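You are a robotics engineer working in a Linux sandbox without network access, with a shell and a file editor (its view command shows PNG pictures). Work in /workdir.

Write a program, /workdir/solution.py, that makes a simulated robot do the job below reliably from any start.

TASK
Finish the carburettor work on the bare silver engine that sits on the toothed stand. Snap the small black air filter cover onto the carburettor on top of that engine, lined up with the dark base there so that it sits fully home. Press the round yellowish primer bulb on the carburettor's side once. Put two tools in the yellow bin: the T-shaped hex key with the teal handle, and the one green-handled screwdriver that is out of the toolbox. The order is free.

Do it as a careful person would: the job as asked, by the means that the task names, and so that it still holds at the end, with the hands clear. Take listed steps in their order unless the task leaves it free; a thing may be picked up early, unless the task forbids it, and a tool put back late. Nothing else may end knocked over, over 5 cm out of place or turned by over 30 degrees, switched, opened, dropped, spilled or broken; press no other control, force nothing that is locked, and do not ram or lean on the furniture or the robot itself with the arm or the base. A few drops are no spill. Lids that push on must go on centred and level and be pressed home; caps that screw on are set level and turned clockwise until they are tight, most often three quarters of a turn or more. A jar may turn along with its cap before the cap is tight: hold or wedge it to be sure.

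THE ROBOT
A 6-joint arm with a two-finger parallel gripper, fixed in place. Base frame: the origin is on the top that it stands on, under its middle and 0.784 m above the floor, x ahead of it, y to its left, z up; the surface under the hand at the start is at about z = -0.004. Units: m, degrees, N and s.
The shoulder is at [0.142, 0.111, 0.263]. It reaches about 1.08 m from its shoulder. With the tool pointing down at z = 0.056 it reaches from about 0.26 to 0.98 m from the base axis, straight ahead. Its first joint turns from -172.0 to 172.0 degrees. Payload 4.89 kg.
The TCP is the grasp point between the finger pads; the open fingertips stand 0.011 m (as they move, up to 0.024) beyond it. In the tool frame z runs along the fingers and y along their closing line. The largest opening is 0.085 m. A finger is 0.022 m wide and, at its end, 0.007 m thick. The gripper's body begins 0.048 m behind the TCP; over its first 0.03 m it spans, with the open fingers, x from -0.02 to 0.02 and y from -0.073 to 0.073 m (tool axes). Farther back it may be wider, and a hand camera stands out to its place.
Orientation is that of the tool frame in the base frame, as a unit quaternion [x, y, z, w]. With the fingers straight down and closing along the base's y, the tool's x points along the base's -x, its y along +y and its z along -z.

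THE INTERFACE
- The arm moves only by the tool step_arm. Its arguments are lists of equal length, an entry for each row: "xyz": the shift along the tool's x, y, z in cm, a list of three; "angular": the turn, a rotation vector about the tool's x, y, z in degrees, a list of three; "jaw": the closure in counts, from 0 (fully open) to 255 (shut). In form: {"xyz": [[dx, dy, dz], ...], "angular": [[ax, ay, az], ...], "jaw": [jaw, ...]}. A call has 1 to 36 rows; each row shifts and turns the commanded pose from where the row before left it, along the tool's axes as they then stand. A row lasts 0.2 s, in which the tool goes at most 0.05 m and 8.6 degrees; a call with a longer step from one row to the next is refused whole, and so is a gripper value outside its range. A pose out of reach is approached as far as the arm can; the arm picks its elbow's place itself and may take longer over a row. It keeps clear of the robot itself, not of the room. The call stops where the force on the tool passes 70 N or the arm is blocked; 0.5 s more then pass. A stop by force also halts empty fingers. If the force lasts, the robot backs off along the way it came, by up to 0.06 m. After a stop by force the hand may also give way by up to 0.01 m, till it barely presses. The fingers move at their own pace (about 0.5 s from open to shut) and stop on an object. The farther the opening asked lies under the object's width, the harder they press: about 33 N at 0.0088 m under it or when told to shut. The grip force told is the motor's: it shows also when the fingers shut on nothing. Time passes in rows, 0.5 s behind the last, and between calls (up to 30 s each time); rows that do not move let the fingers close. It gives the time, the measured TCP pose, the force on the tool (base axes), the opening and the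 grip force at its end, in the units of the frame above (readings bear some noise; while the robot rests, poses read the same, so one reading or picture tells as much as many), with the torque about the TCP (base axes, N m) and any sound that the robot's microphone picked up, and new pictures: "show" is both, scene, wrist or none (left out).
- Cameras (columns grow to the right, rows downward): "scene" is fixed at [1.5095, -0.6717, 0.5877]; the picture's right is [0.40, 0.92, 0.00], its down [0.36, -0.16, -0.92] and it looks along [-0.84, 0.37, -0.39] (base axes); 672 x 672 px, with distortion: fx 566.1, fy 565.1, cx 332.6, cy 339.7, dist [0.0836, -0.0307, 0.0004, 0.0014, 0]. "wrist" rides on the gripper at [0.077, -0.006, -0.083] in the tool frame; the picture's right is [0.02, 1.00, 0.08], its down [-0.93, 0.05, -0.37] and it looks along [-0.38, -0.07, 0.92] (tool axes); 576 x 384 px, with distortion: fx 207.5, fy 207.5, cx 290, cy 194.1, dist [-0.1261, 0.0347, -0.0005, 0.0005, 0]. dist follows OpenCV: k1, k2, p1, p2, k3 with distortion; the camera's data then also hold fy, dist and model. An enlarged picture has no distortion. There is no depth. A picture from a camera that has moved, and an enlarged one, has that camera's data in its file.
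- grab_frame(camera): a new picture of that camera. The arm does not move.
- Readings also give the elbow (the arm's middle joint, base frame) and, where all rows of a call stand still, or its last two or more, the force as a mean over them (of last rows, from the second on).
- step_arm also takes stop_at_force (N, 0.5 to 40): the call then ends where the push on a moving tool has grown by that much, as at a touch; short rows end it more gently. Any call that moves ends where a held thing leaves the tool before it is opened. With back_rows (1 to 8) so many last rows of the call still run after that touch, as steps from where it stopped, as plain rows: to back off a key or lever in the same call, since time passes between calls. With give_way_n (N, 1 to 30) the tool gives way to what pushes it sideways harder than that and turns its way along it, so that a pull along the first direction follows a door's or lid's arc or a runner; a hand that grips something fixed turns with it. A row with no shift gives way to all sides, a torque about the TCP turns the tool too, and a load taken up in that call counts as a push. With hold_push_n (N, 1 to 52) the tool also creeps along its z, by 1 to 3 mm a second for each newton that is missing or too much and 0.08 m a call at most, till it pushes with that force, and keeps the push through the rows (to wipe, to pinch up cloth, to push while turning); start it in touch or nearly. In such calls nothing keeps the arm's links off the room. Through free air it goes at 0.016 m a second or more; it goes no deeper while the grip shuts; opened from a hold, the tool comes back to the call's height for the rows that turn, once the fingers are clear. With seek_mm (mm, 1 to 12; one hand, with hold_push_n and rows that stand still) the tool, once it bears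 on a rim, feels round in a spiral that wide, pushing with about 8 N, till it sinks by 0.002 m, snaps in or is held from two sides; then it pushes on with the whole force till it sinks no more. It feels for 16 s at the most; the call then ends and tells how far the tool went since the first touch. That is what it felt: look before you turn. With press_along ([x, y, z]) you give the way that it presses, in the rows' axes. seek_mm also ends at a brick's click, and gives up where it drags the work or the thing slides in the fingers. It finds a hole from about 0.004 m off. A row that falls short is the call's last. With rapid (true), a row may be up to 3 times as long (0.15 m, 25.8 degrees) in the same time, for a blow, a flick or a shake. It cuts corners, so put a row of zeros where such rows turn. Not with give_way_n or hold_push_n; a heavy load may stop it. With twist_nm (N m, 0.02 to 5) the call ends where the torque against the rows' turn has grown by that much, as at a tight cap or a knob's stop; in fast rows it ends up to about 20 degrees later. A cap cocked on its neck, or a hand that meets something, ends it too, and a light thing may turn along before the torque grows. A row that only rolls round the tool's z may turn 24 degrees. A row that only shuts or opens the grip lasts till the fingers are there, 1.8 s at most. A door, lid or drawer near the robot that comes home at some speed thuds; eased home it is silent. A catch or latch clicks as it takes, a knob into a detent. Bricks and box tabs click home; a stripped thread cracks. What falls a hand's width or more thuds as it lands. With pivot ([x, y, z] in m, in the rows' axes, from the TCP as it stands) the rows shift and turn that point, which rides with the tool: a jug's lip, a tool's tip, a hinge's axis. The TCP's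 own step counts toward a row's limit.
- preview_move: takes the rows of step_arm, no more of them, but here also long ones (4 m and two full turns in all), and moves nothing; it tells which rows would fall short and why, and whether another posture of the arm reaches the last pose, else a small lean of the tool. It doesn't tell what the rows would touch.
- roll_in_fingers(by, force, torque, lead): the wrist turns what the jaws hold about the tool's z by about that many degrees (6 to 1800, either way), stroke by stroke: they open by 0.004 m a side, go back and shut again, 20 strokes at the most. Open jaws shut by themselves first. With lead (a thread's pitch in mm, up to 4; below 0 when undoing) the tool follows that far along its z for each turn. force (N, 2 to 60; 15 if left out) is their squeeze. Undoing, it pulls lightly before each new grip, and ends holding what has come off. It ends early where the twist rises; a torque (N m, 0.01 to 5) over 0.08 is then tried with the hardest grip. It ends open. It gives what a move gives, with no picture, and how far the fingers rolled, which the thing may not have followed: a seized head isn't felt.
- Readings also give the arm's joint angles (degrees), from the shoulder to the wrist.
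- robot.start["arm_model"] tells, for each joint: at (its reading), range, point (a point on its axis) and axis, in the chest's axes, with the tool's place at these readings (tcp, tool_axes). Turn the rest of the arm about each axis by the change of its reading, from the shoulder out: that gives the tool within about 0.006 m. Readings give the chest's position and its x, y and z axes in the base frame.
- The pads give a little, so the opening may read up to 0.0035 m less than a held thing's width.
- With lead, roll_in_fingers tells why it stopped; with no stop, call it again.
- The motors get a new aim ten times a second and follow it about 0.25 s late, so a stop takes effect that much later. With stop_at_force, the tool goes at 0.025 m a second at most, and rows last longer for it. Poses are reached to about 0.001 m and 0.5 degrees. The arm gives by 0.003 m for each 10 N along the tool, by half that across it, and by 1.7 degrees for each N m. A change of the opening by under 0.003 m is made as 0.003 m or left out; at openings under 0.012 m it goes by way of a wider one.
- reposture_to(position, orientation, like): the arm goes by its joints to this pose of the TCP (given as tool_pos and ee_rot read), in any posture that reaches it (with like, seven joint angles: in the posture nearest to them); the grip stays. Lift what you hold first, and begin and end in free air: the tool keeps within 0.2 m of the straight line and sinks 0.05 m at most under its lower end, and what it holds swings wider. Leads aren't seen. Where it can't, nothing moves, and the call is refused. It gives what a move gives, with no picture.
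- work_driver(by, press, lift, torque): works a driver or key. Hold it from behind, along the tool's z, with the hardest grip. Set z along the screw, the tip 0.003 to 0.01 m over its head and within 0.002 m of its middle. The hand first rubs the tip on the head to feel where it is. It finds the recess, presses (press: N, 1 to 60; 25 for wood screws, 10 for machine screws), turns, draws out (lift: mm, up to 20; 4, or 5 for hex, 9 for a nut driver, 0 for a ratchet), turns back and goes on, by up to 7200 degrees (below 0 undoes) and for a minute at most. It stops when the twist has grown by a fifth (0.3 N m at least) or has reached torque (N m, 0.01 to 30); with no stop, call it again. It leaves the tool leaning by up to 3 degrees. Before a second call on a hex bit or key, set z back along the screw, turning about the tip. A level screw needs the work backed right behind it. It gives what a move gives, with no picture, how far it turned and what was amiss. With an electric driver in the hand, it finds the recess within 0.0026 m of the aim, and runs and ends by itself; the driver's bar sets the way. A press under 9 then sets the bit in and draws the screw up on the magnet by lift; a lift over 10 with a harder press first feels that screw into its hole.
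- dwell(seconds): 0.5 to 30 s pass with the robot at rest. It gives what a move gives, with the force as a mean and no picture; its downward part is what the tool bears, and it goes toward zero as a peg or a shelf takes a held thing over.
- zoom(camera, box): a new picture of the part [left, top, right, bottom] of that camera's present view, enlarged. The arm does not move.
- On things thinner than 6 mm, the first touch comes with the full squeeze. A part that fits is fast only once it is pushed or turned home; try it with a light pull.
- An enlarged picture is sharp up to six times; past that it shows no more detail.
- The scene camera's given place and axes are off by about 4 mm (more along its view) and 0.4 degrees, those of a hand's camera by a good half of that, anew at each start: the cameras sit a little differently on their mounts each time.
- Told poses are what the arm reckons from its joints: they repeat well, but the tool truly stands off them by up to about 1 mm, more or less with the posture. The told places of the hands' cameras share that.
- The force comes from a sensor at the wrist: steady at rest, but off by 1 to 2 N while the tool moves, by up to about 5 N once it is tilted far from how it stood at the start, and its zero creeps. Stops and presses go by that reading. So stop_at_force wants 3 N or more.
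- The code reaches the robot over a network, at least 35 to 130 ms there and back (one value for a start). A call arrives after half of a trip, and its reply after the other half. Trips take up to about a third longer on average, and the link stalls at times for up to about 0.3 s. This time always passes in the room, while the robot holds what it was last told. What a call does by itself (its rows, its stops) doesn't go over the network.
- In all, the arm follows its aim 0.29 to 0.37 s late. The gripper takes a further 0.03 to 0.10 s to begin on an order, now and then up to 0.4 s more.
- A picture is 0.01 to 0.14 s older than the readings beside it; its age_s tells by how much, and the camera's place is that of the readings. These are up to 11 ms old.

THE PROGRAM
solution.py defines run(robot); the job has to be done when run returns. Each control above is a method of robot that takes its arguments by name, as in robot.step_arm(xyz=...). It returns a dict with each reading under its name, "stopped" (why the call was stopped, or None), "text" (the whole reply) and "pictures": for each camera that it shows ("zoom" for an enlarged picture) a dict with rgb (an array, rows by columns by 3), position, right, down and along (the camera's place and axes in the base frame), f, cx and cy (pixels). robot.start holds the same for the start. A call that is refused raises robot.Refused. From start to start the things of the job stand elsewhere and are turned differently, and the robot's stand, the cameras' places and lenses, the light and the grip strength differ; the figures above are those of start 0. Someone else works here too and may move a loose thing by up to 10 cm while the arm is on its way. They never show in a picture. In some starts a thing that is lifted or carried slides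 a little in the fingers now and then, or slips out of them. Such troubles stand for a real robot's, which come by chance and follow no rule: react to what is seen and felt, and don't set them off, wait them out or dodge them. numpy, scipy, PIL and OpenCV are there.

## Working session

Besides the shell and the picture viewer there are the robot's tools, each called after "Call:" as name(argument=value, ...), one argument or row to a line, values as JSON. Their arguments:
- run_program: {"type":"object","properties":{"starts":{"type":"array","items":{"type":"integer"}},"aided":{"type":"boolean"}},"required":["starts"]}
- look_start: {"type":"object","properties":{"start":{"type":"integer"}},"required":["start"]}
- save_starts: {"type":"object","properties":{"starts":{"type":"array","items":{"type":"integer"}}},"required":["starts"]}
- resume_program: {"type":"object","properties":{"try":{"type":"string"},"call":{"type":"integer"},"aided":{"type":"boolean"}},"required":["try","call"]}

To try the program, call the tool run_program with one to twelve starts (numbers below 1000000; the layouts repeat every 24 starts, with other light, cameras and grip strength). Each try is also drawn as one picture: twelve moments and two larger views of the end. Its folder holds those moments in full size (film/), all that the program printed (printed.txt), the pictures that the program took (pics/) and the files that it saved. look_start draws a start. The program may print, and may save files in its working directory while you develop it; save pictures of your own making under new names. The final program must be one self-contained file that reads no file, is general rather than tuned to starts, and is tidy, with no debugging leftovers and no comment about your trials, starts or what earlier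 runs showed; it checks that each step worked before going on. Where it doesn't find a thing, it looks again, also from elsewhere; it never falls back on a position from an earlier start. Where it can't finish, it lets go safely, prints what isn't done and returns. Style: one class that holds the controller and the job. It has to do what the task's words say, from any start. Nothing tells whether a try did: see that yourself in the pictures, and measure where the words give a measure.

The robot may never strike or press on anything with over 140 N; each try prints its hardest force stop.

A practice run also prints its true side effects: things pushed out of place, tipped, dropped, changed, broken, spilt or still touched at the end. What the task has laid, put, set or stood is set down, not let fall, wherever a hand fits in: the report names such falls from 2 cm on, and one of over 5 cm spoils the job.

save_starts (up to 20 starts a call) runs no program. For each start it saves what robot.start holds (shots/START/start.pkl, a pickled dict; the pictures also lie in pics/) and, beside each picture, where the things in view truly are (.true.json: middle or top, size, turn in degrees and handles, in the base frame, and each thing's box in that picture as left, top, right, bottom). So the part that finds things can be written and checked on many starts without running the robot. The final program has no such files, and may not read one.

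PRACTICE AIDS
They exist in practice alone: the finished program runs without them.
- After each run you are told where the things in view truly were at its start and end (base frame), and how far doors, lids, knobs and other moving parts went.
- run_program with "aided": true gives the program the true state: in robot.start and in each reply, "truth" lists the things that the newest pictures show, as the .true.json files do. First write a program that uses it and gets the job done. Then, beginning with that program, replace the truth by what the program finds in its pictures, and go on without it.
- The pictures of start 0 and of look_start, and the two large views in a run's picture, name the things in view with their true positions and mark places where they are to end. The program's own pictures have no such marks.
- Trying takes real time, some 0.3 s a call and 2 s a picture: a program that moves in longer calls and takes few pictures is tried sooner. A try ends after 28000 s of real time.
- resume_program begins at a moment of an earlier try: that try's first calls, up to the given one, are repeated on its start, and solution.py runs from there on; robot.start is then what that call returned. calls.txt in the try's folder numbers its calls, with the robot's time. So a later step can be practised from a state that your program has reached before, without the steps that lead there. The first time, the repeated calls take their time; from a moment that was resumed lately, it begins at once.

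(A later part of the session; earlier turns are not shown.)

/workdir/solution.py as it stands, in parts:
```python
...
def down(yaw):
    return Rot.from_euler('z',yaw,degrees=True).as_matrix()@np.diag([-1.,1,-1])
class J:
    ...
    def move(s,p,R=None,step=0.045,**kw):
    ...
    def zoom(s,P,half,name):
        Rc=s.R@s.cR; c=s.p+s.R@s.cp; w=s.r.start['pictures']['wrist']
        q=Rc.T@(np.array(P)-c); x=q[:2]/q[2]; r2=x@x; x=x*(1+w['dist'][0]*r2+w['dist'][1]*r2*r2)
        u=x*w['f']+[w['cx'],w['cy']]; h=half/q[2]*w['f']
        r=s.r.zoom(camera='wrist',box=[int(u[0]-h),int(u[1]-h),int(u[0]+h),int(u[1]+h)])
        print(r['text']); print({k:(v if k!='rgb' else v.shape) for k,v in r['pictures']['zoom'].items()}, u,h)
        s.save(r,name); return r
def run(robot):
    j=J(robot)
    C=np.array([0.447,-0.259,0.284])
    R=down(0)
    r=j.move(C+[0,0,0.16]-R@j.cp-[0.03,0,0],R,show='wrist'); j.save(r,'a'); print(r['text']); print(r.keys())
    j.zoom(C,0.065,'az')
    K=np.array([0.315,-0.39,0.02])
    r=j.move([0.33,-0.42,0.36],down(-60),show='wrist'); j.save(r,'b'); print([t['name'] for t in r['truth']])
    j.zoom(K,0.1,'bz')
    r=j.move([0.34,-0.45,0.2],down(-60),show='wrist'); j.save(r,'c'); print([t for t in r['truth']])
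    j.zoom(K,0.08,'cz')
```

```bash
cd /workdir; ls runs runs/003_start0 runs/003_start0/*/; cut -c1-600 runs/003_start0/printed.txt; cat runs/003_start0/calls.txt | cut -c1-200; cd runs/003_start0; python3 -c "
import cv2,glob,numpy as np
f=sorted(glob.glob('pics/*.png'));print(f)
im=[cv2.imread(x) for x in f if 'scene' not in x][-6:]
print([i.shape for i in im])
cv2.imwrite('/workdir/v/a.png',np.vstack([np.hstack(im[i:i+2]) for i in (0,2,4)]))"
```

```text
runs:
003_start0

runs/003_start0:
a.pkl
az.pkl
b.pkl
bz.pkl
c.pkl
calls.txt
cz.pkl
film
film.png
pics
printed.txt
solution.py

runs/003_start0/film/:
00_0s.png
01_0s.png
02_0s.png
03_6s.png
04_6s.png
05_6s.png
06_6s.png
07_6s.png
08_6s.png
09_6s.png
10_6s.png
11_6s.png

runs/003_start0/pics/:
000_scene.json
000_scene.png
000_wrist.json
000_wrist.png
001_wrist.json
001_wrist.png
002_zoom.json
002_zoom.png
003_wrist.json
003_wrist.png
004_zoom.json
004_zoom.png
005_wrist.json
005_wrist.png
007_zoom.json
007_zoom.png
move [ 0.4927 -0.2537  0.3604] [ 0.     -0.0003 -0.0004] [ 0.23 -0.11  0.  ] None
clock: 1.6
tool_pos: [0.4927, -0.254, 0.36]
ee_rot: [0.0, 1.0, 0.002, -0.001]
contact_force: [0.4, 0.1, -0.5]
wrist_torque: [-0.01, 0.05, 0.01]
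width: 0.0852
gripper_force: 0.1
joint angles: [-45.9, 0.2, 0.0, 102.4, 102.4, 90.0, -45.9]
elbow: [0.066, 0.0039, 0.688]
joints allow a turn about the tool's z of: [220.0, -130.0]
chest position: [-0.0, 0.0001, 0.2629]
chest axes: [[1.0, -0.0001, 0.0], [0.0001, 1.0, 0.0], [0.0, 0.0, 1.0]]
dict_keys(['stopped', 'text', 'clock', 'tool_pos', 'ee_rot', 'contact_force', 'wrist_torque', 'width', 'gripper_force', 'joint angles', 'elbow', "joints allow a turn about the tool's z of", 'chest position', 'chest axes', 'truth', 'pictures'])
2.12 times; it has an f, cx and cy of its own
{'position': array([ 0.417 , -0.2591,  0.4439]), 'right': array([-0.0221,  0.9967, -0.0781]), 'down': array([0.9265, 0.0497, 0.373 ]), 'along': array([ 0.3756, -0.0641, -0.9246]), 'f': 440.1, 'cx': 252.9, 'cy': 289.7, 'age_s': 0.03, 'rgb': (384, 576, 3)} [305.86149546 152.81156404] 84.89042910217955
move [ 0.33 -0.42  0.36] [ 0.     -0.0002  0.0005] [0.23 0.4  0.1 ] None
['carburettor', 'primer bulb', 'four millimetre tee hex key', 'parts bin', 'short green screwdriver', 'stop switch wire', 'choke lever', 'left carburettor screw', 'left socket screw', 'right carburettor screw', 'intake block', 'throttle lever', 'starter cup', 'bare engine', 'spark plug', 'sprocket engine stand']
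3.56 times; it has an f, cx and cy of its own
{'position': array([ 0.2869, -0.3567,  0.4434]), 'right': array([ 0.852 ,  0.518 , -0.0762]), 'down': array([ 0.505 , -0.7746,  0.3807]), 'along': array([ 0.1382, -0.3628, -0.9215]), 'f': 739.0, 'cx': 216.3, 'cy': 423.5, 'age_s': 0.034, 'rgb': (384, 576, 3)} [309.89200514 132.79900773] 51.088614207304424
move [ 0.34 -0.45  0.2 ] [-0.0004  0.0002 -0.0001] [-0.21 -0.14 -0.26] None
[{'name': 'carburettor', 'centre': [0.447, -0.259, 0.265], 'size': [0.069, 0.089, 0.037], 'yaw': 48.0, 'tilt': 0, 'foot_top_z': [0.247, 0.284]}, {'name': 'primer bulb', 'centre': [0.465, -0.22, 0.262], 'moves': 'slides', 'axis': [-0.66, -0.75, 0.0], 'now': -0.0, 'shut_open': [0.0, 0.006]}, {'name': 'four millimetre tee hex key', 'centre': [0.871, 0.029, 0.004], 'size': [0.15, 0.078, 0.018], 'yaw': -132.0, 'tilt': 0, 'foot_top_z': [-0.004, 0.013]}, {'name': 'parts bin', 'centre': [0.805, -0.599, 0.055], 'size': [0.148, 0.254, 0.119], 'yaw': -68.0, 'tilt': 0, 'foot_top_z': [-0.004, 0.114], 'hand
2.64 times; it has an f, cx and cy of its own
{'position': array([ 0.2978, -0.3862,  0.2836]), 'right': array([ 0.8549,  0.5121, -0.083 ]), 'down': array([ 0.5033, -0.78  ,  0.3718]), 'along': array([ 0.1257, -0.3596, -0.9246]), 'f': 548.3, 'cx': 205.6, 'cy': 397.4, 'age_s': 0.016, 'rgb': (384, 576, 3)} [319.07288672 122.53694645] 67.16824084211738
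1 1.6 s step_arm
2 1.7 s zoom
3 4.0 s step_arm
4 4.0 s zoom
5 5.6 s step_arm
6 5.6 s zoom
['pics/000_scene.png', 'pics/000_wrist.png', 'pics/001_wrist.png', 'pics/002_zoom.png', 'pics/003_wrist.png', 'pics/004_zoom.png', 'pics/005_wrist.png', 'pics/007_zoom.png']
[(384, 576, 3), (384, 576, 3), (384, 576, 3), (384, 576, 3), (384, 576, 3), (384, 576, 3)]
```

View /workdir/v/a.png

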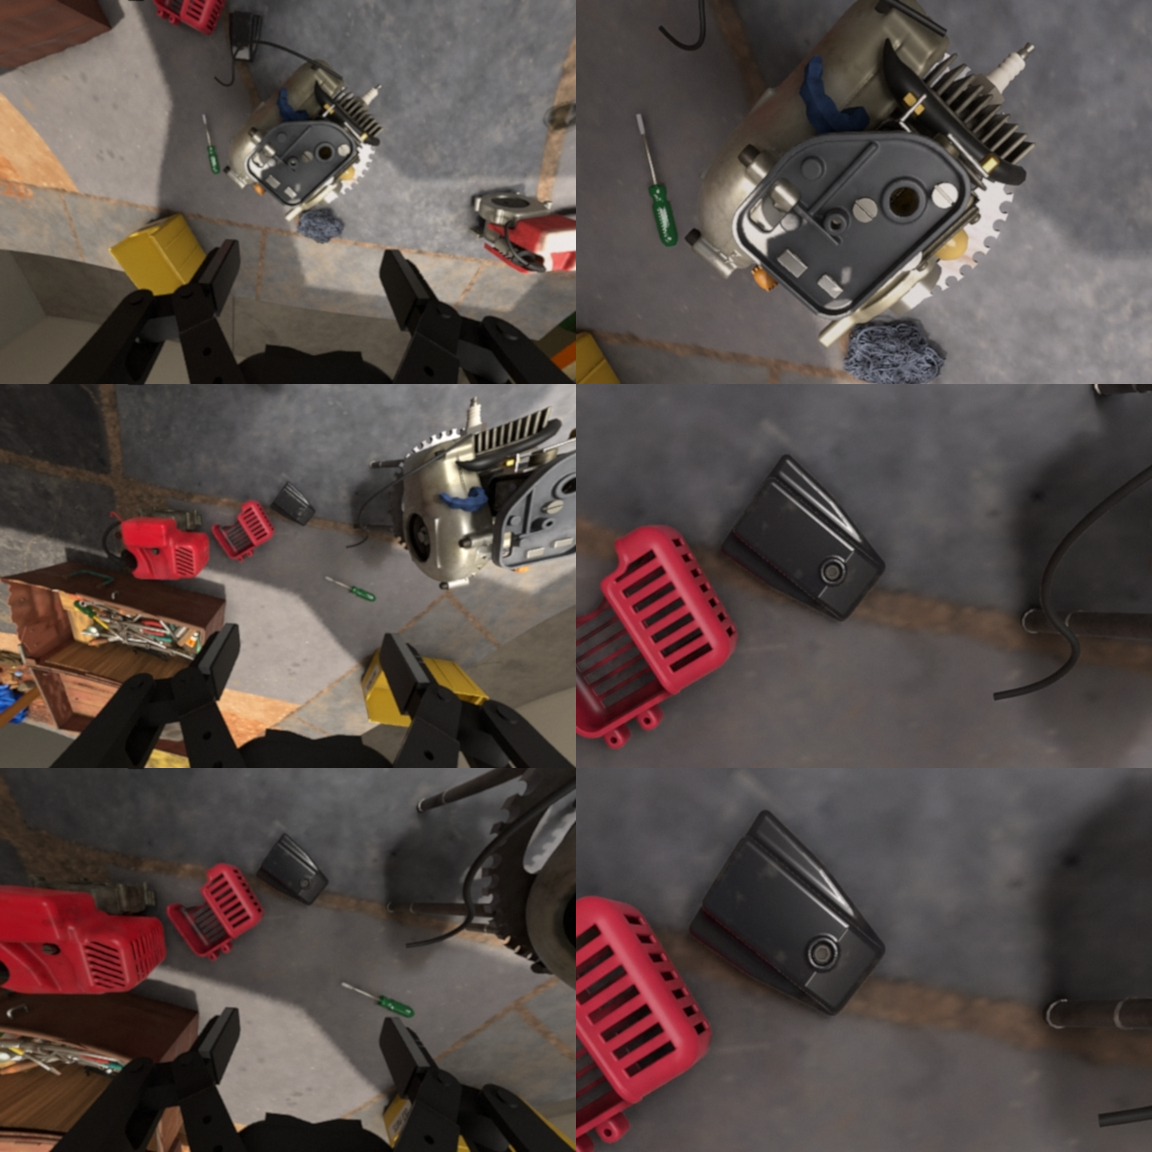

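View /workdir/runs/003_start0/film.png

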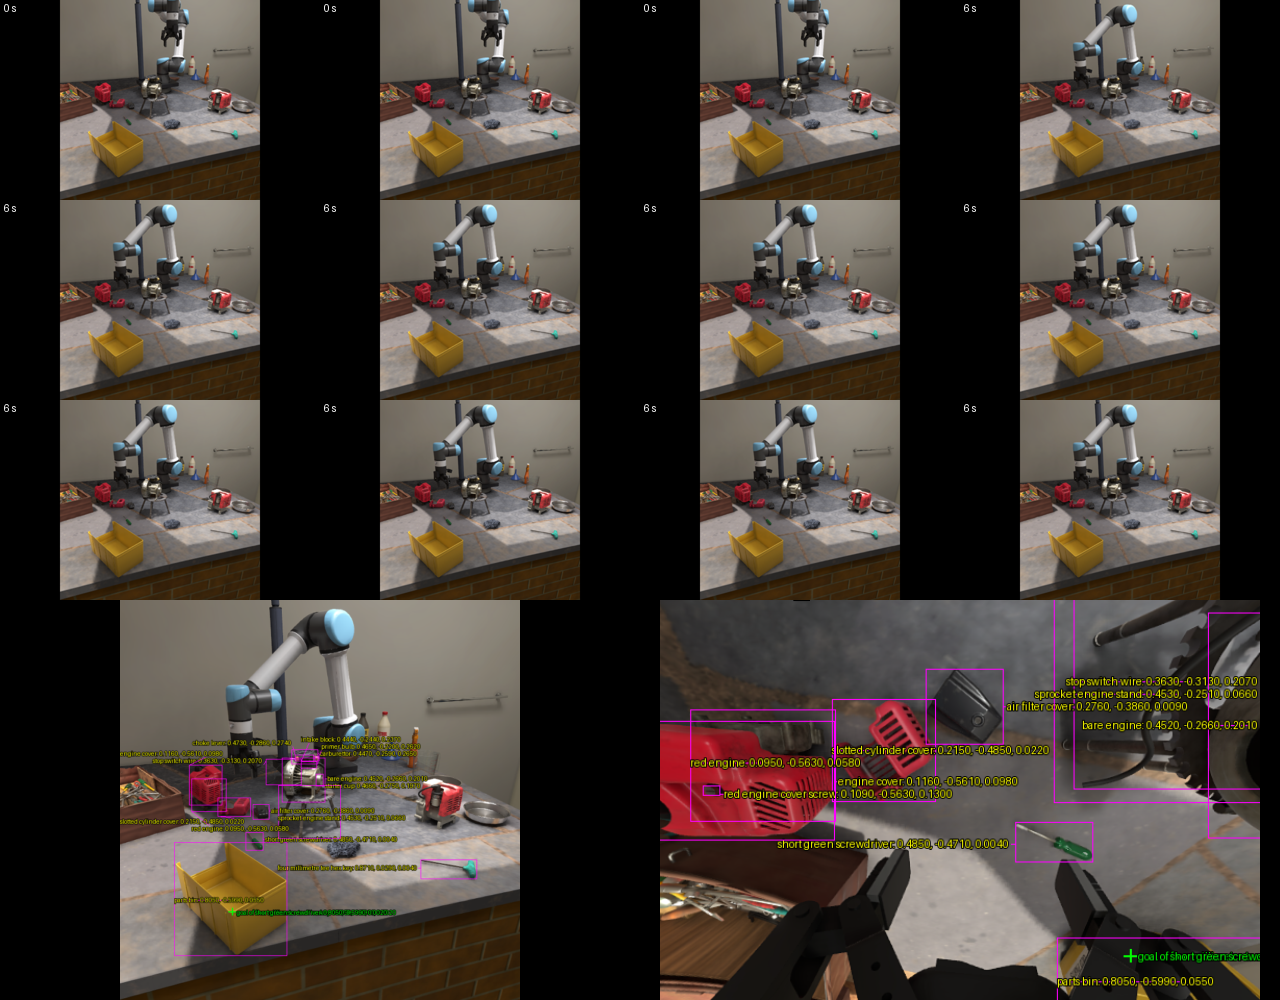

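```bash
cd /workdir; python3 - <<'E'
s=open('solution.py').read()
s=s[:s.index('def run(')]
s=s.replace("box=[int(u[0]-h),int(u[1]-h),int(u[0]+h),int(u[1]+h)]","box=[max(0,int(u[0]-h)),max(0,int(u[1]-h)),min(576,int(u[0]+h)),min(384,int(u[1]+h))]").replace("print(r['text']); print({k","0 and print({k")
s+='''
def aim(j,P,az,el,d,up=12):
    """camera at azimuth az, off-vertical el, distance d; camera side points away from P (up)"""
    best=None
    a=np.radians(az);e=np.radians(el)
    v=np.array([np.cos(a)*np.sin(e),np.sin(a)*np.sin(e),np.cos(e)])
    return P+v*d
'''
open('explore_lib.py','w').write(s)
s+='''
def run(robot):
    j=J(robot)
    C=np.array([0.447,-0.259,0.280])
    i=0
    for yaw,az,el,d in [(0,0,0,0.135),(0,180,30,0.16),(-60,120,35,0.17),(-120,48,45,0.19),(-120,0,0,0.135),(-60,0,0,0.135),(0,0,0,0.25),(60,240,35,0.17),(120,300,40,0.18),(120,0,0,0.135)]:
        R=down(yaw); 
        try:
            r=j.move(aim(j,C,az,el,d)-R@j.cp,R)
            print(r['joint angles'])
            j.zoom(C,0.06,f'c{i}')
        except Exception as e: print(e)
        i+=1
    j.move([0.4,-0.35,0.42],down(30))
    j.move([0.33,-0.45,0.40],down(-60))
    K=np.array([0.276,-0.386,0.01])
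    i=0
    for yaw,az,el,d in [(-90,0,0,0.30),(-90,0,0,0.17),(-90,90,30,0.2),(-150,30,35,0.24),(-90,-90,15,0.22),(-30,150,30,0.24),(0,180,25,0.24)]:
        R=down(yaw); 
        try:
            r=j.move(aim(j,K,az,el,d)-R@j.cp,R)
            print(r['joint angles'])
            j.zoom(K,0.055,f'k{i}')
        except Exception as e: print(e)
        i+=1
'''
open('solution.py','w').write(s)
E
cat > m.py <<'E'
import sys,cv2,numpy as np,pickle
def load(f):
    if f.endswith('.pkl'):
        d=pickle.load(open(f,'rb')); d=d.get('pictures',d)
        p=d if 'rgb' in d else list(d.values())[-1]
        return p['rgb'][...,::-1].copy()
    return cv2.imread(f)
def mont(ims,out,cols=2,size=None):
    if size is None: size=(ims[0].shape[1],ims[0].shape[0])
    ims=[cv2.resize(i,size,interpolation=cv2.INTER_AREA) for i in ims]
    ims=[i if i.ndim==3 else cv2.cvtColor(i,cv2.COLOR_GRAY2BGR) for i in ims]
    while len(ims)%cols: ims.append(ims[0]*0)
    cv2.imwrite(out,np.vstack([np.hstack(ims[i:i+cols]) for i in range(0,len(ims),cols)]))
if __name__=='__main__':
    cols=int(sys.argv[1]); g=float(sys.argv[2]); ims=[]
    for f in sys.argv[3:]:
        i=load(f); i=(255*(i/255.)**g).astype(np.uint8); cv2.putText(i,f[-28:],(5,15),0,0.5,(0,255,255),1); ims.append(i)
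    mont(ims,'/workdir/v/a.png',cols,None if cols<=3 else (1728//cols,1152//cols))
E
```

```text
(no output)
```

Call:
run_program(
  starts=[0],
  aided=true,
)

```text
start 0: the program ran to its end; ended at 39 s after 36 calls; force stops 0; side effects: none; picture: runs/004_start0/film.png
truly, at the start (base frame, m): carburettor middle [0.447, -0.259, 0.265], turned 48.0 degrees; primer bulb middle [0.465, -0.22, 0.262], slid to -0.0 (shut 0.0, open 0.006); four millimetre tee hex key middle [0.871, 0.029, 0.004], turned -132.0 degrees; parts bin middle [0.805, -0.599, 0.055], turned -68.0 degrees; short green screwdriver middle [0.485, -0.471, 0.004], turned -172.0 degrees; throttle lever middle [0.432, -0.221, 0.262], turned to -0.0 degrees (shut 0.0, open 60.0); right carburettor screw middle [0.44, -0.23, 0.262], turned 48.0 degrees; left carburettor screw middle [0.447, -0.259, 0.262], turned 48.0 degrees; choke lever middle [0.473, -0.286, 0.274], turned to 0.0 degrees (shut 0.0, open 40.0); intake block middle [0.444, -0.244, 0.237], turned 48.0 degrees; spark plug middle [0.396, -0.192, 0.185], turned 48.0 degrees; bare engine middle [0.452, -0.266, 0.201], turned 48.0 degrees; starter cup middle [0.466, -0.275, 0.197], turned to 0.0 degrees (shut 0.0, open 360.0); stop switch wire middle [0.363, -0.313, 0.207]; sprocket engine stand middle [0.453, -0.251, 0.066], turned 83.0 degrees
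truly, at the end (base frame, m): carburettor middle [0.45, -0.26, 0.265], turned 51.0 degrees; primer bulb middle [0.466, -0.22, 0.262], slid to -0.0 (shut 0.0, open 0.006); four millimetre tee hex key middle [0.871, 0.029, 0.004], turned -132.0 degrees; parts bin middle [0.805, -0.599, 0.055], turned -68.0 degrees; short green screwdriver middle [0.485, -0.471, 0.004], turned -172.0 degrees; air filter cover middle [0.276, -0.386, 0.009], turned 84.0 degrees; stop switch wire middle [0.369, -0.318, 0.207]; slotted cylinder cover middle [0.215, -0.485, 0.022], turned 62.0 degrees; engine cover middle [0.116, -0.561, 0.098], turned 25.0 degrees; bare engine middle [0.456, -0.267, 0.201], turned 51.0 degrees; sprocket engine stand middle [0.453, -0.251, 0.066], turned 83.0 degrees; starter cup middle [0.47, -0.275, 0.197], turned to -0.0 degrees (shut 0.0, open 360.0); red engine middle [0.095, -0.563, 0.058], turned 25.0 degrees; intake block middle [0.446, -0.245, 0.237], turned 51.0 degrees; spark plug boot middle [0.072, -0.594, 0.156], turned 25.0 degrees; choke lever middle [0.477, -0.285, 0.274], turned to 0.0 degrees (shut 0.0, open 40.0)
truly, parts that move: primer bulb slides from 0 (shut) to 6 (open) mm: -0 at the start, -0 to -0 on the way, -0 at the end; throttle lever turns from 0 (shut) to 60 (open) degrees: -0 at the start, -0 to -0 on the way, -0 at the end; choke lever turns from 0 (shut) to 40 (open) degrees: 0 at the start, 0 to 0 on the way, 0 at the end; starter cup turns from 0 (shut) to 360 (open) degrees: 0 at the start, 0 to 0 on the way, -0 at the end
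move [ 0.5227 -0.2537  0.3314] [-0.0004 -0.0005 -0.0002] [ 0.11 -0.11  0.  ] None
[-43.5, 4.8, 0.0, 101.9, 106.5, 90.0, -43.5]
move [ 0.4427 -0.2537  0.335 ] [ 0.0005  0.0009 -0.0003] [0.   0.23 0.  ] None
[-50.5, -5.1, 0.0, 111.4, 106.4, 89.8, -50.5]
move [ 0.4407 -0.2375  0.3357] [-0.0009 -0.0002 -0.0004] [-0.2   0.11 -0.  ] None
[-49.3, -6.7, 0.0, 112.6, 106.0, 90.2, 10.7]
move [ 0.5036 -0.2274  0.3308] [ 0.0005 -0.0001  0.0007] [-0.06  0.1  -0.1 ] None
[-42.7, 0.8, 0.0, 106.2, 107.0, 90.1, 77.4]
move [ 0.4137 -0.3272  0.3314] [-0.0002 -0.0006 -0.0007] [ 0.11 -0.2   0.1 ] None
[-59.1, -1.6, 0.0, 108.7, 107.1, 89.8, 60.8]
move [ 0.4894 -0.3219  0.3314] [ 0.0008  0.0002 -0.0001] [ 0.18 -0.37  0.25] None
[-51.3, 6.1, 0.0, 100.5, 106.3, 89.8, 8.4]
move [ 0.5227 -0.2537  0.4464] [ 0.0002  0.0013 -0.0004] [-0.34  0.    0.11] None
[-43.3, 2.3, 0.0, 87.7, 90.2, 90.2, -43.3]
move [ 0.4315 -0.2752  0.3357] [-0.0005  0.0006  0.0003] [-0.1  -0.06 -0.1 ] None
[-53.4, -4.8, 0.0, 110.9, 106.3, 90.0, -113.3]
move [ 0.4624 -0.2963  0.3343] [ 0.0003 -0.0007 -0.0004] [ 0.03  0.51 -0.26] None
[-52.0, 1.1, 0.0, 105.4, 106.0, 89.9, -171.7]
move [ 0.4046 -0.1961  0.3314] [ 0.     -0.0001 -0.0005] [-0.03 -0.51  0.1 ] None
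[-49.4, -14.6, 0.0, 119.7, 105.6, 90.0, -169.5]
move [ 0.4  -0.35  0.42] [-0.0005  0.0004 -0.0005] [ 0.08  0.14 -0.09] None
move [ 0.33 -0.45  0.4 ] [ 0.0002 -0.0001  0.0001] [-0.36  0.07 -0.  ] None
move [ 0.2813 -0.4617  0.2264] [0.0002 0.0006 0.0002] [ 0.16 -0.49  0.16] None
[-79.6, 9.0, 0.0, 113.9, 122.4, 89.9, 10.2]
move [ 0.2813 -0.4617  0.0964] [-0.     -0.0008  0.0004] [-0.24  0.08 -0.16] None
[-79.5, 22.7, 0.0, 121.2, 143.8, 90.2, 10.7]
move [ 0.2813 -0.3617  0.0996] [-0.0001  0.0005 -0.0003] [0.08 0.08 0.32] None
[-77.0, 13.4, 0.0, 135.4, 149.0, 89.9, 12.7]
move [ 0.3323 -0.3596  0.123 ] [-0.0005 -0.0007  0.0008] [ 0.43 -0.72  0.02] None
[-70.7, 12.5, 0.0, 130.4, 143.2, 89.3, 79.4]
move [ 0.2813 -0.5186  0.1389] [-0.0001  0.0006  0.0003] [-0.81  0.16 -0.16] None
[-80.3, 23.1, 0.0, 111.0, 134.1, 90.8, 9.9]
move [ 0.2403 -0.3593  0.1342] [ 0.0009  0.0002 -0.    ] [ 0.    0.   -0.02] None
[-82.7, 5.3, 0.0, 136.9, 142.2, 90.0, -52.7]
move [ 0.2503 -0.3807  0.1439] [-0.0009  0.      0.0005] [ 0.11 -0.11  0.  ] None
[-81.9, 6.8, 0.0, 132.8, 139.4, 90.1, -81.8]
```

```bash
cd /workdir/runs/004_start0; python3 ../../m.py 3 0.7 c[0-8].pkl; cp ../../v/a.png ../../v/b.png;  python3 ../../m.py 3 0.55 k[0-6].pkl; python3 -c "
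import pickle
for n in ['c%d'%i for i in range(10)]+['k%d'%i for i in range(7)]:
    d=pickle.load(open(n+'.pkl','rb')); print(n,d['pictures']['zoom']['f'],[(t['centre'],t['yaw']) for t in d['truth'] if t['name']=='carburettor'])
"
```

```text
c0 358.6 [([0.447, -0.259, 0.265], 48.0)]
c1 480.5 [([0.447, -0.259, 0.265], 48.0)]
c2 497.8 [([0.447, -0.259, 0.265], 48.0)]
c3 510.2 [([0.447, -0.259, 0.265], 48.0)]
c4 356.6 [([0.447, -0.259, 0.265], 48.0)]
c5 360.5 [([0.447, -0.259, 0.265], 48.0)]
c6 678.7 [([0.447, -0.259, 0.265], 48.0)]
c7 502.0 [([0.447, -0.259, 0.265], 48.0)]
c8 510.8 [([0.447, -0.259, 0.265], 48.0)]
c9 360.6 [([0.447, -0.259, 0.265], 48.0)]
k0 902.4 [([0.447, -0.259, 0.265], 48.0)]
k1 496.9 [([0.447, -0.259, 0.265], 48.0)]
k2 665.8 [([0.447, -0.259, 0.265], 48.0)]
k3 791.2 [([0.45, -0.26, 0.265], 51.0)]
k4 600.8 [([0.45, -0.26, 0.265], 51.0)]
k5 810.3 [([0.45, -0.26, 0.265], 51.0)]
k6 823.3 [([0.45, -0.26, 0.265], 51.0)]
```

View /workdir/v/b.png

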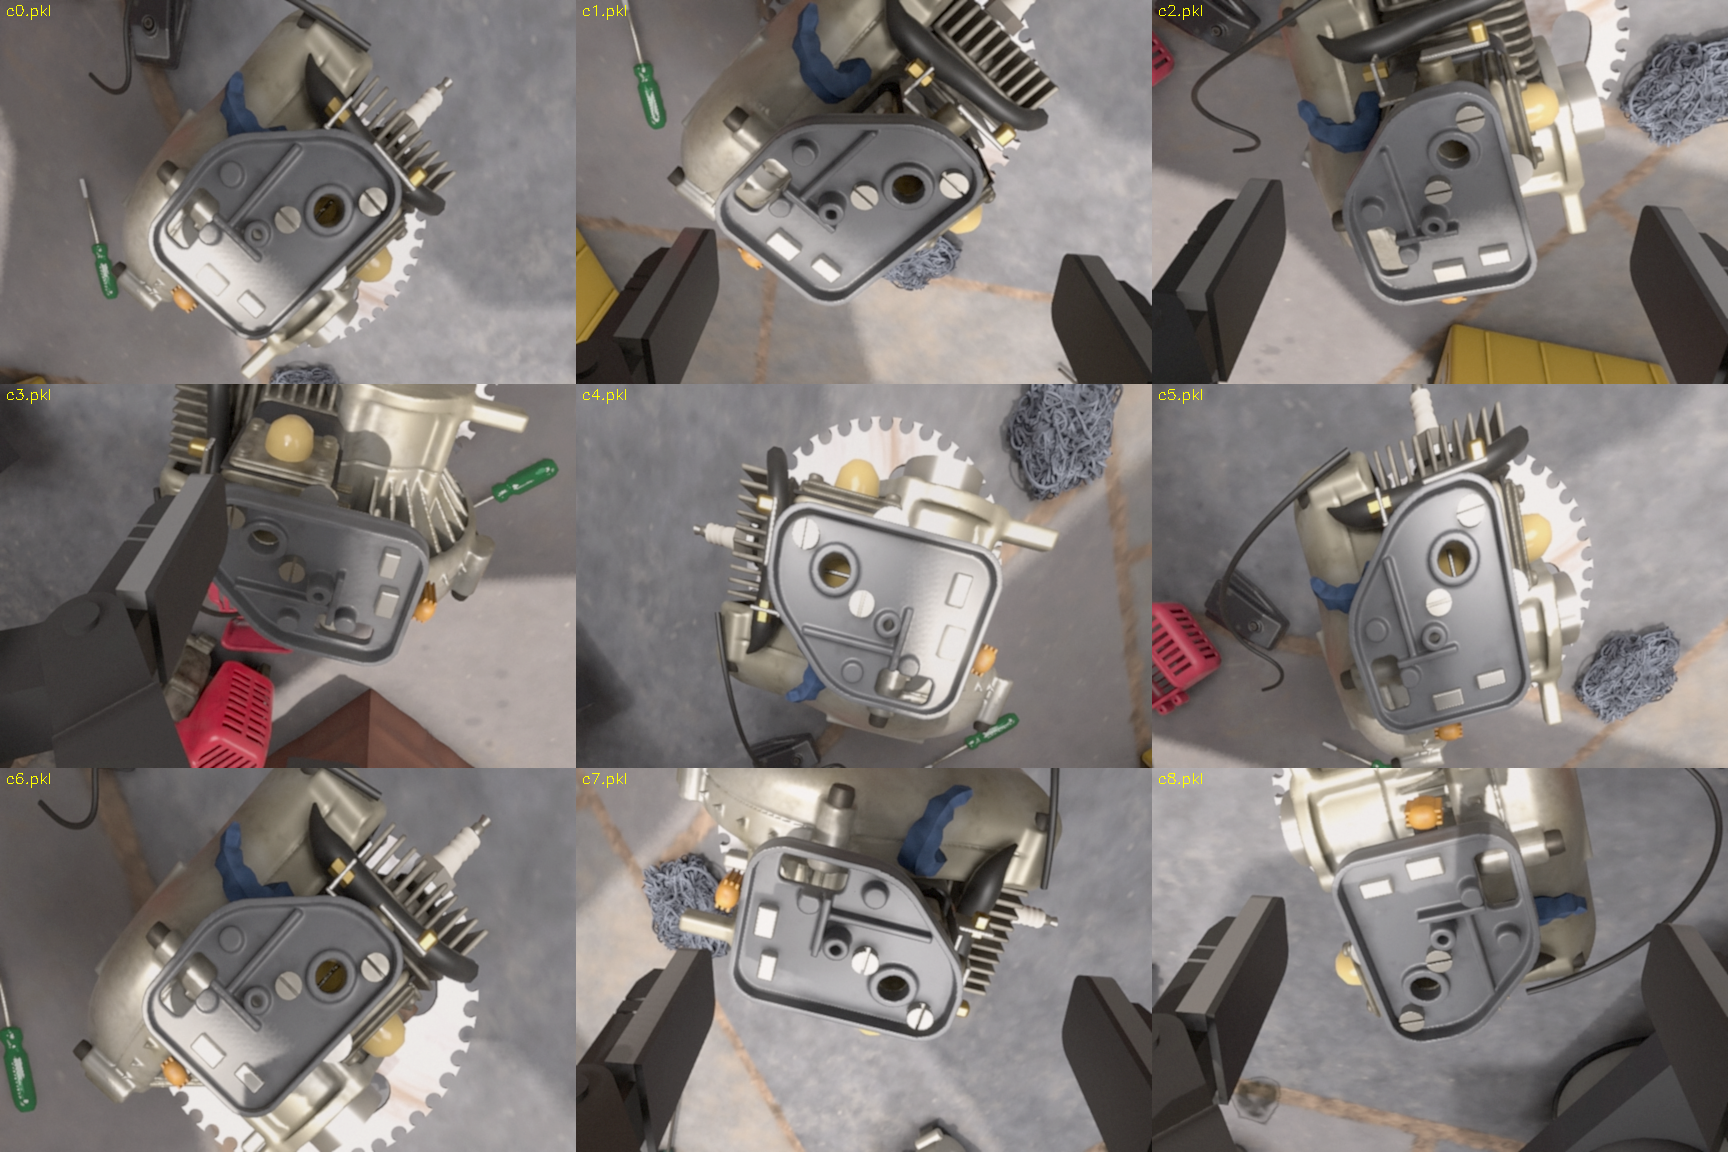

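View /workdir/v/a.png

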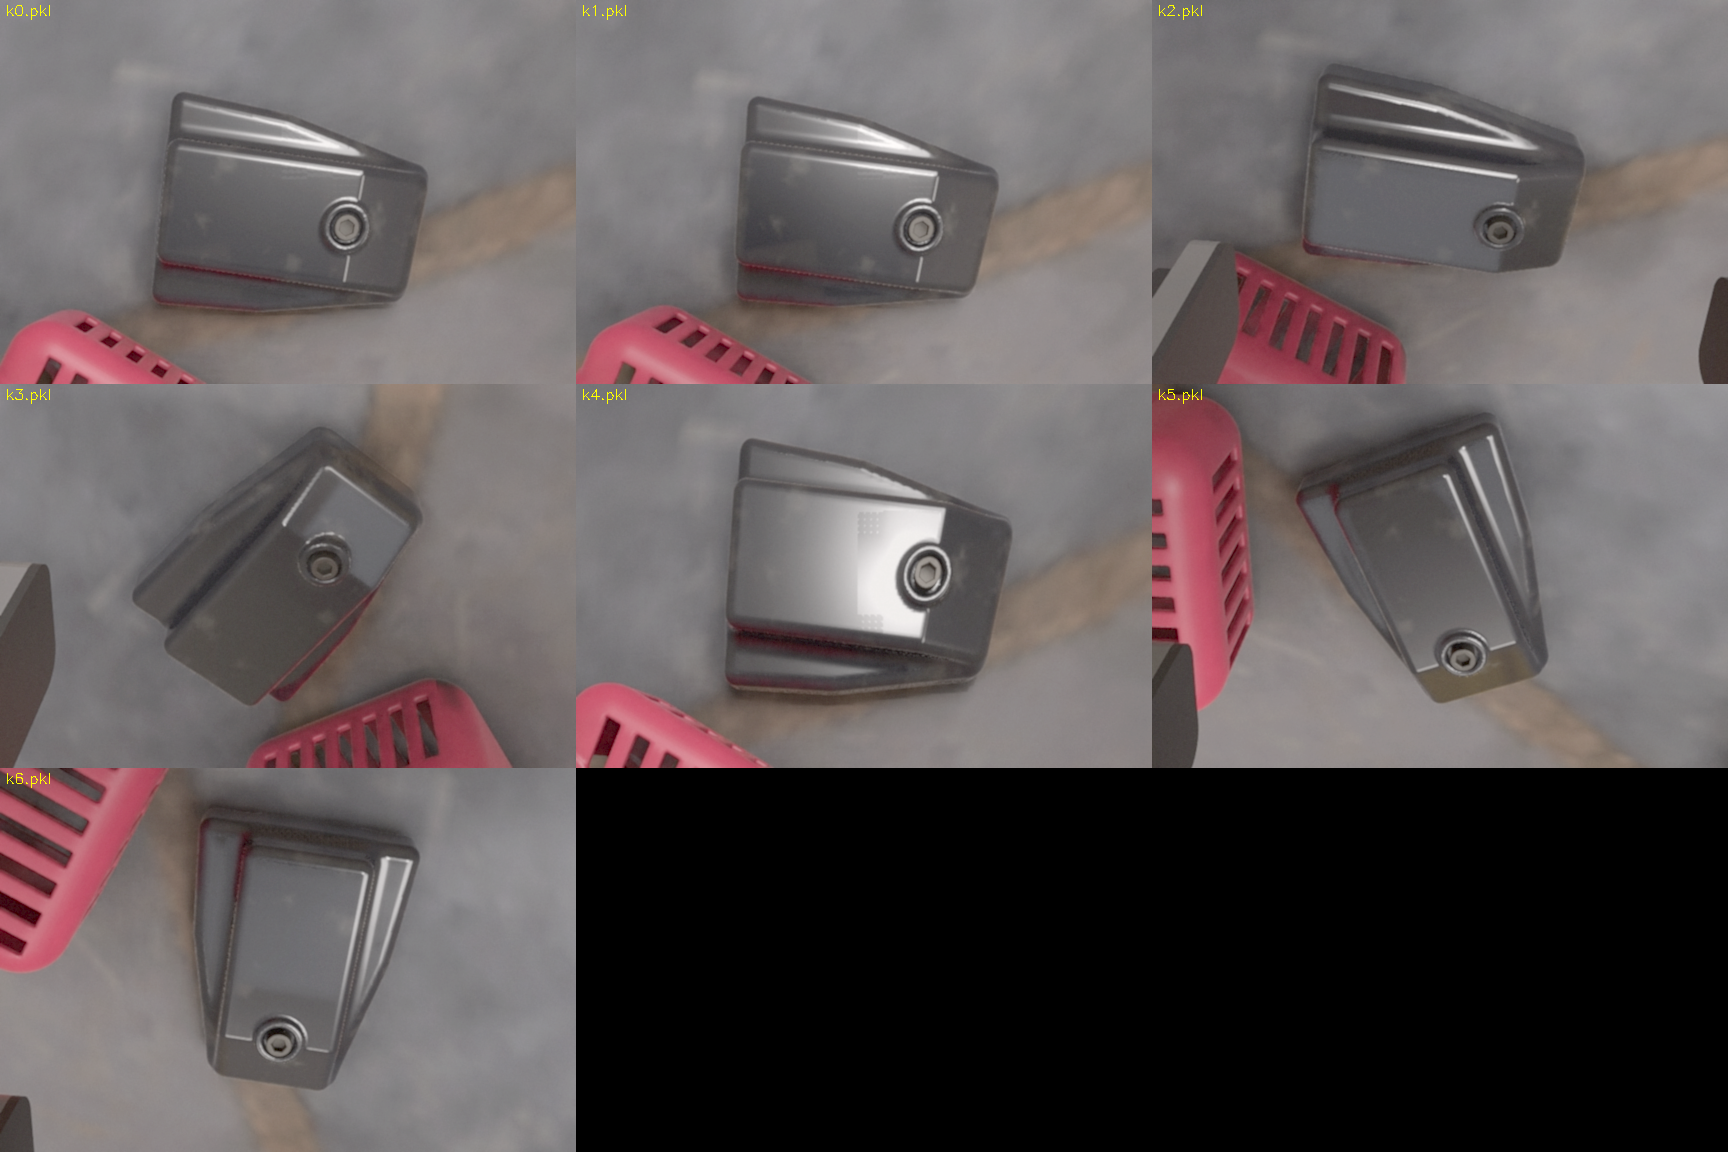

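```bash
cd /workdir; cat > rect.py <<'E'
import pickle,numpy as np,cv2
from m import mont
def pic(f):
    d=pickle.load(open(f,'rb')); return list(d['pictures'].values())[-1]
def proj(p,P):
    R=np.array([p['right'],p['down'],p['along']]); q=(P-p['position'])@R.T
    x=q[...,:2]/q[...,2:]
    if 'dist' in p:
        r2=(x**2).sum(-1,keepdims=True); x=x*(1+p['dist'][0]*r2+p['dist'][1]*r2**2)
    return x*p['f']+[p['cx'],p['cy']]
def rect(p,c,yaw,half=0.06,res=0.0002,g=0.6,grid=True):
    n=int(round(2*half/res)); a=(np.arange(n)-n/2)*res
    X,Y=np.meshgrid(a,-a); t=np.radians(yaw)
    P=np.stack([c[0]+X*np.cos(t)-Y*np.sin(t),c[1]+X*np.sin(t)+Y*np.cos(t),X*0+c[2]],-1)
    u=proj(p,P).astype(np.float32)
    im=cv2.remap(p['rgb'][...,::-1].copy(),u[...,0],u[...,1],cv2.INTER_CUBIC)
    im=(255*(im/255.)**g).astype(np.uint8)
    if grid:
        k=int(half*100)
        for i in range(-k,k+1):
            for j in range(-k,k+1): cv2.circle(im,(int(n/2+i*0.01/res),int(n/2+j*0.01/res)),1 if i or j else 3,(0,255,0) if i and j else (0,0,255),-1)
    return im
if __name__=='__main__':
    D='runs/004_start0/'
    ims=[rect(pic(D+f'{n}.pkl'),[0.447,-0.259,0.284],48.3) for n in('c0','c4','c9')]
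    ims+=[rect(pic(D+f'{n}.pkl'),[0.276,-0.386,z],84,g=.5) for n,z in(('k0',0.008),('k1',0.008),('k0',0.022))]
    mont(ims,'v/a.png',3)
E
python3 rect.py
```

```text
(no output)
```

View /workdir/v/a.png

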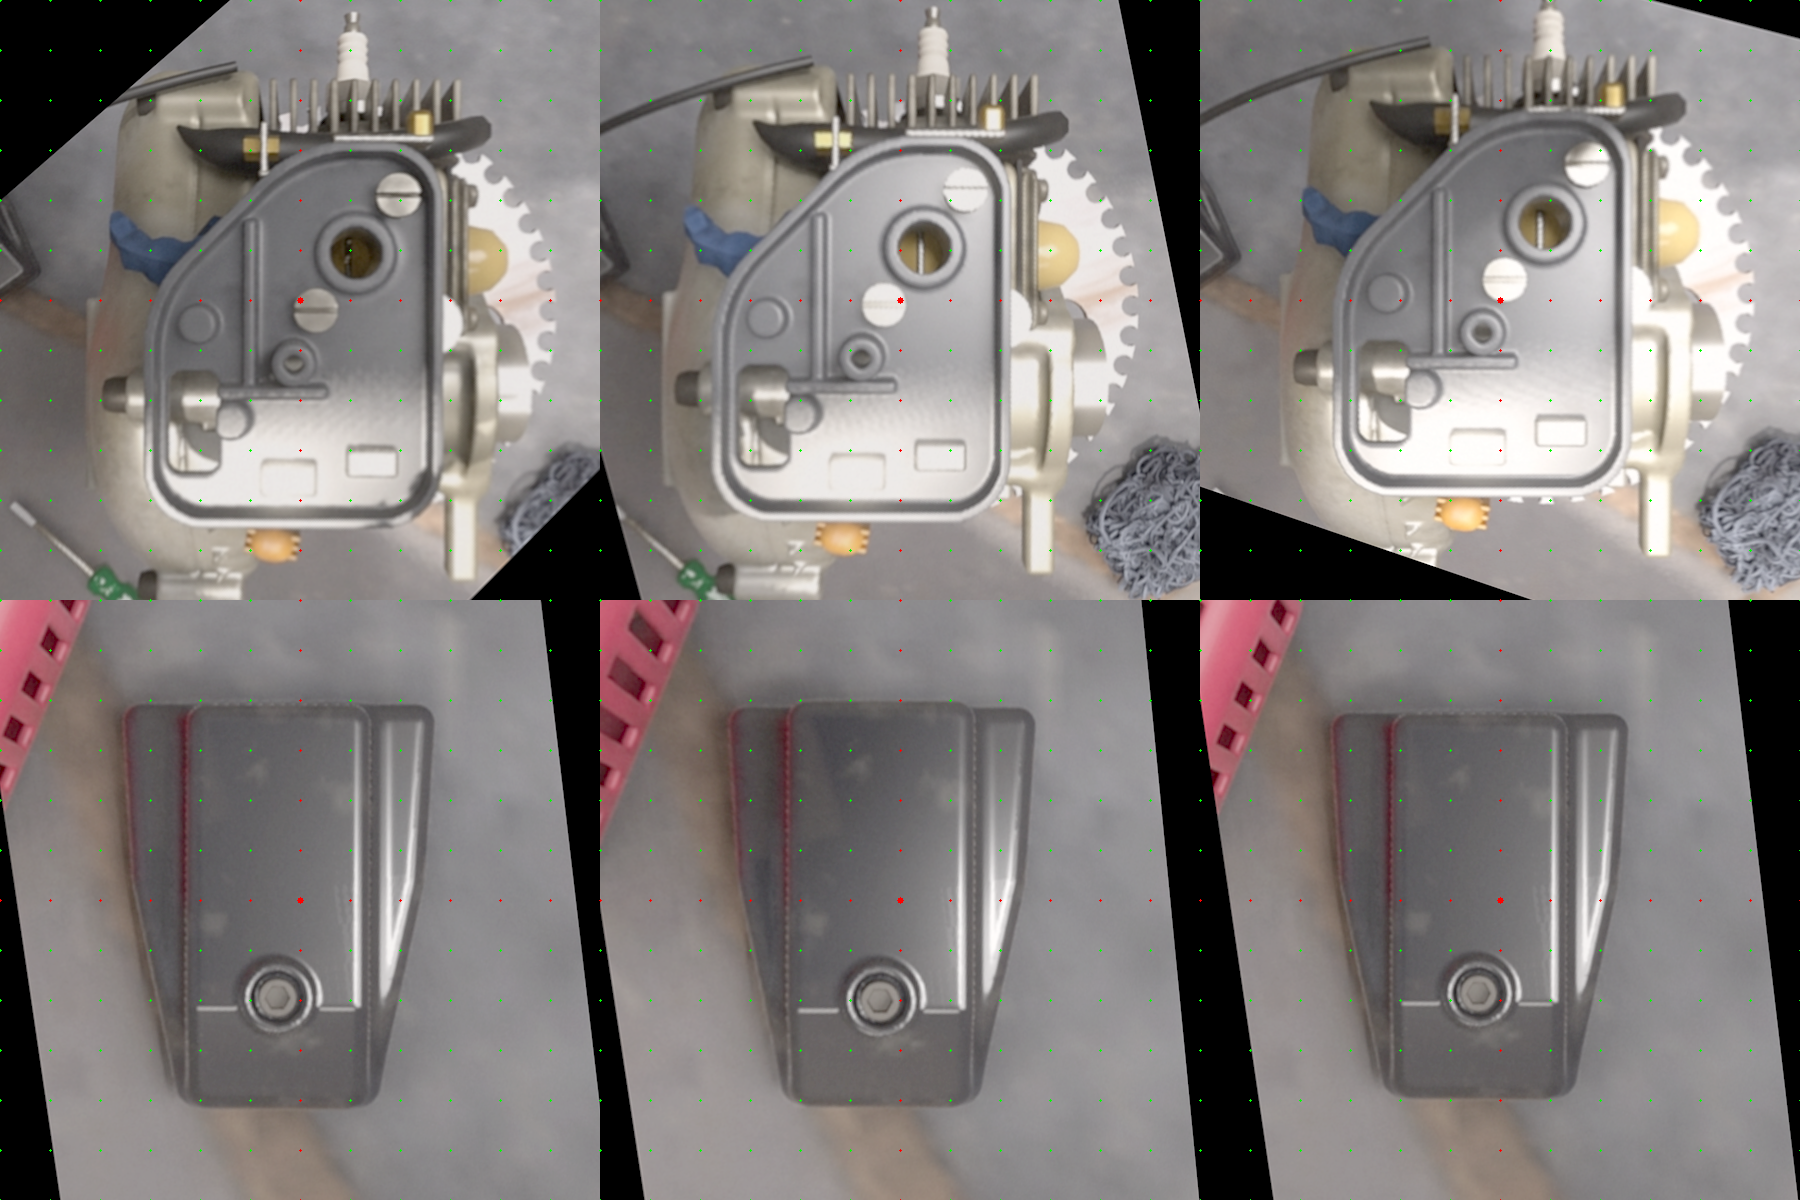

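```bash
cd /workdir; cat > explore_lib.py <<'E'
import numpy as np, cv2, pickle
from scipy.spatial.transform import Rotation as Rot
np.set_printoptions(suppress=True,precision=4,linewidth=200)
def down(yaw):
    return Rot.from_euler('z',yaw,degrees=True).as_matrix()@np.diag([-1.,1,-1])
def Rz(yaw): return Rot.from_euler('z',yaw,degrees=True).as_matrix()
class J:
    def __init__(s,robot,jaw=0):
        s.r=robot; s.jaw=jaw; s.take(robot.start)
        r=robot.grab_frame(camera='wrist')
        s.w=w=r['pictures']['wrist']
        s.cp=s.R.T@(w['position']-s.p); s.cR=s.R.T@np.array([w['right'],w['down'],w['along']]).T
    def take(s,r,tag=None):
        s.last=r; s.p=np.array(r['tool_pos']); s.R=Rot.from_quat(r['ee_rot']).as_matrix()
        if tag:
            ex=[l for l in r['text'].split('\n') if not l.startswith(('clock','tool_pos','ee_rot','contact_f','wrist_t','width','gripper_f','joint','elbow','chest','truth'))]
            print(tag,s.p,'F',r['contact_force'],'T',r['wrist_torque'],'w',r['width'],r['gripper_force'],r['stopped'],ex)
        return r
    def move(s,p,R=None,step=0.045,rv=None,**kw):
        R=s.R if R is None else R; p=np.array(p,float)
        if rv is None: rv=Rot.from_matrix(s.R.T@R).as_rotvec()
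        n=int(max(1,np.ceil(np.linalg.norm(p-s.p)/step),np.ceil(np.degrees(np.linalg.norm(rv))/8)))
        xyz=[];ang=[];Rc=s.R
        for i in range(n):
            xyz.append((Rc.T@(p-s.p)/n*100).tolist()); ang.append(np.degrees(rv/n).tolist()); Rc=Rc@Rot.from_rotvec(rv/n).as_matrix()
        return s.take(s.r.step_arm(xyz=xyz,angular=ang,jaw=[s.jaw]*n,**kw),'move %s'%p)
    def still(s,n=1,jaw=None,**kw):
        if jaw is not None: s.jaw=jaw
        return s.take(s.r.step_arm(xyz=[[0,0,0]]*n,angular=[[0,0,0]]*n,jaw=[s.jaw]*n,**kw),'still')
    def save(s,r,name):
        pickle.dump(r,open(f'{name}.pkl','wb'))
    def truth(s,r,*names):
        for t in r.get('truth',[]):
            if t['name'] in names: print('   ',t['name'],t['centre'],t.get('yaw'),t.get('tilt'),t.get('foot_top_z'),t.get('now'))
    def zoom(s,P,half,name,cam='wrist'):
        if cam=='wrist':
            Rc=s.R@s.cR; c=s.p+s.R@s.cp; w=s.w; W,H=576,384
        else:
            if not hasattr(s,'sc'): s.sc=s.r.grab_frame(camera='scene')['pictures']['scene']
            w=s.sc; Rc=np.array([w['right'],w['down'],w['along']]).T; c=w['position']; W,H=672,672
        q=Rc.T@(np.array(P)-c); x=q[:2]/q[2]; r2=x@x; x=x*(1+w['dist'][0]*r2+w['dist'][1]*r2*r2)
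        u=x*w['f']+[w['cx'],w['cy']]; h=half/q[2]*w['f']
        r=s.r.zoom(camera=cam,box=[max(0,int(u[0]-h)),max(0,int(u[1]-h)),min(W,int(u[0]+h)),min(H,int(u[1]+h))])
        s.save(r,name); s.truth(r,'air filter cover','carburettor'); return r
E
cat explore_lib.py > solution.py; cat >> solution.py <<'E'
def run(robot):
    j=J(robot)
    K=np.array([0.276,-0.386,-0.004]); R=down(-6); G=K+Rz(84)@[0,0.010,0]
    j.jaw=90
    j.move(G+[0,0,0.42],R)
    j.still(); j.still(); j.still()
    j.move(G+[0,0,0.10],R)
    j.move(G+[0,0,0.06],R)
    j.zoom(K,0.07,'a0','scene')
    j.move(G+[0,0,0.02],R,step=0.004,stop_at_force=5)
    j.still(); j.still()
    j.zoom(K,0.07,'a1','scene')
    j.move(j.p+[0,0,0.004],R)
    j.still(jaw=255)
    j.zoom(K,0.07,'a2','scene'); j.zoom(K,0.07,'a3')
    j.move(G+[0,0,0.10],R)
    j.move(G+[0,0,0.38],R)
    j.zoom(j.p,0.07,'a4','scene'); j.zoom(j.p-[0,0,0.02],0.06,'a5')
    B=np.array([0.447,-0.259,0.284])+Rz(48.3)@[-0.0043,-0.0043,0]
    R=down(48.3-90); T=B+Rz(48.3)@[0,0.010,0]
    j.move(T+[0,0,0.10],R)
    j.move(T+[0,0,0.055],R)
    j.zoom(B,0.07,'a6','scene'); j.zoom(j.p-[0,0,0.02],0.06,'a7')
    j.move(T+[0,0,0.02],R,step=0.002,stop_at_force=6)
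    j.zoom(B,0.07,'a8','scene')
E
```

```text
(no output)
```

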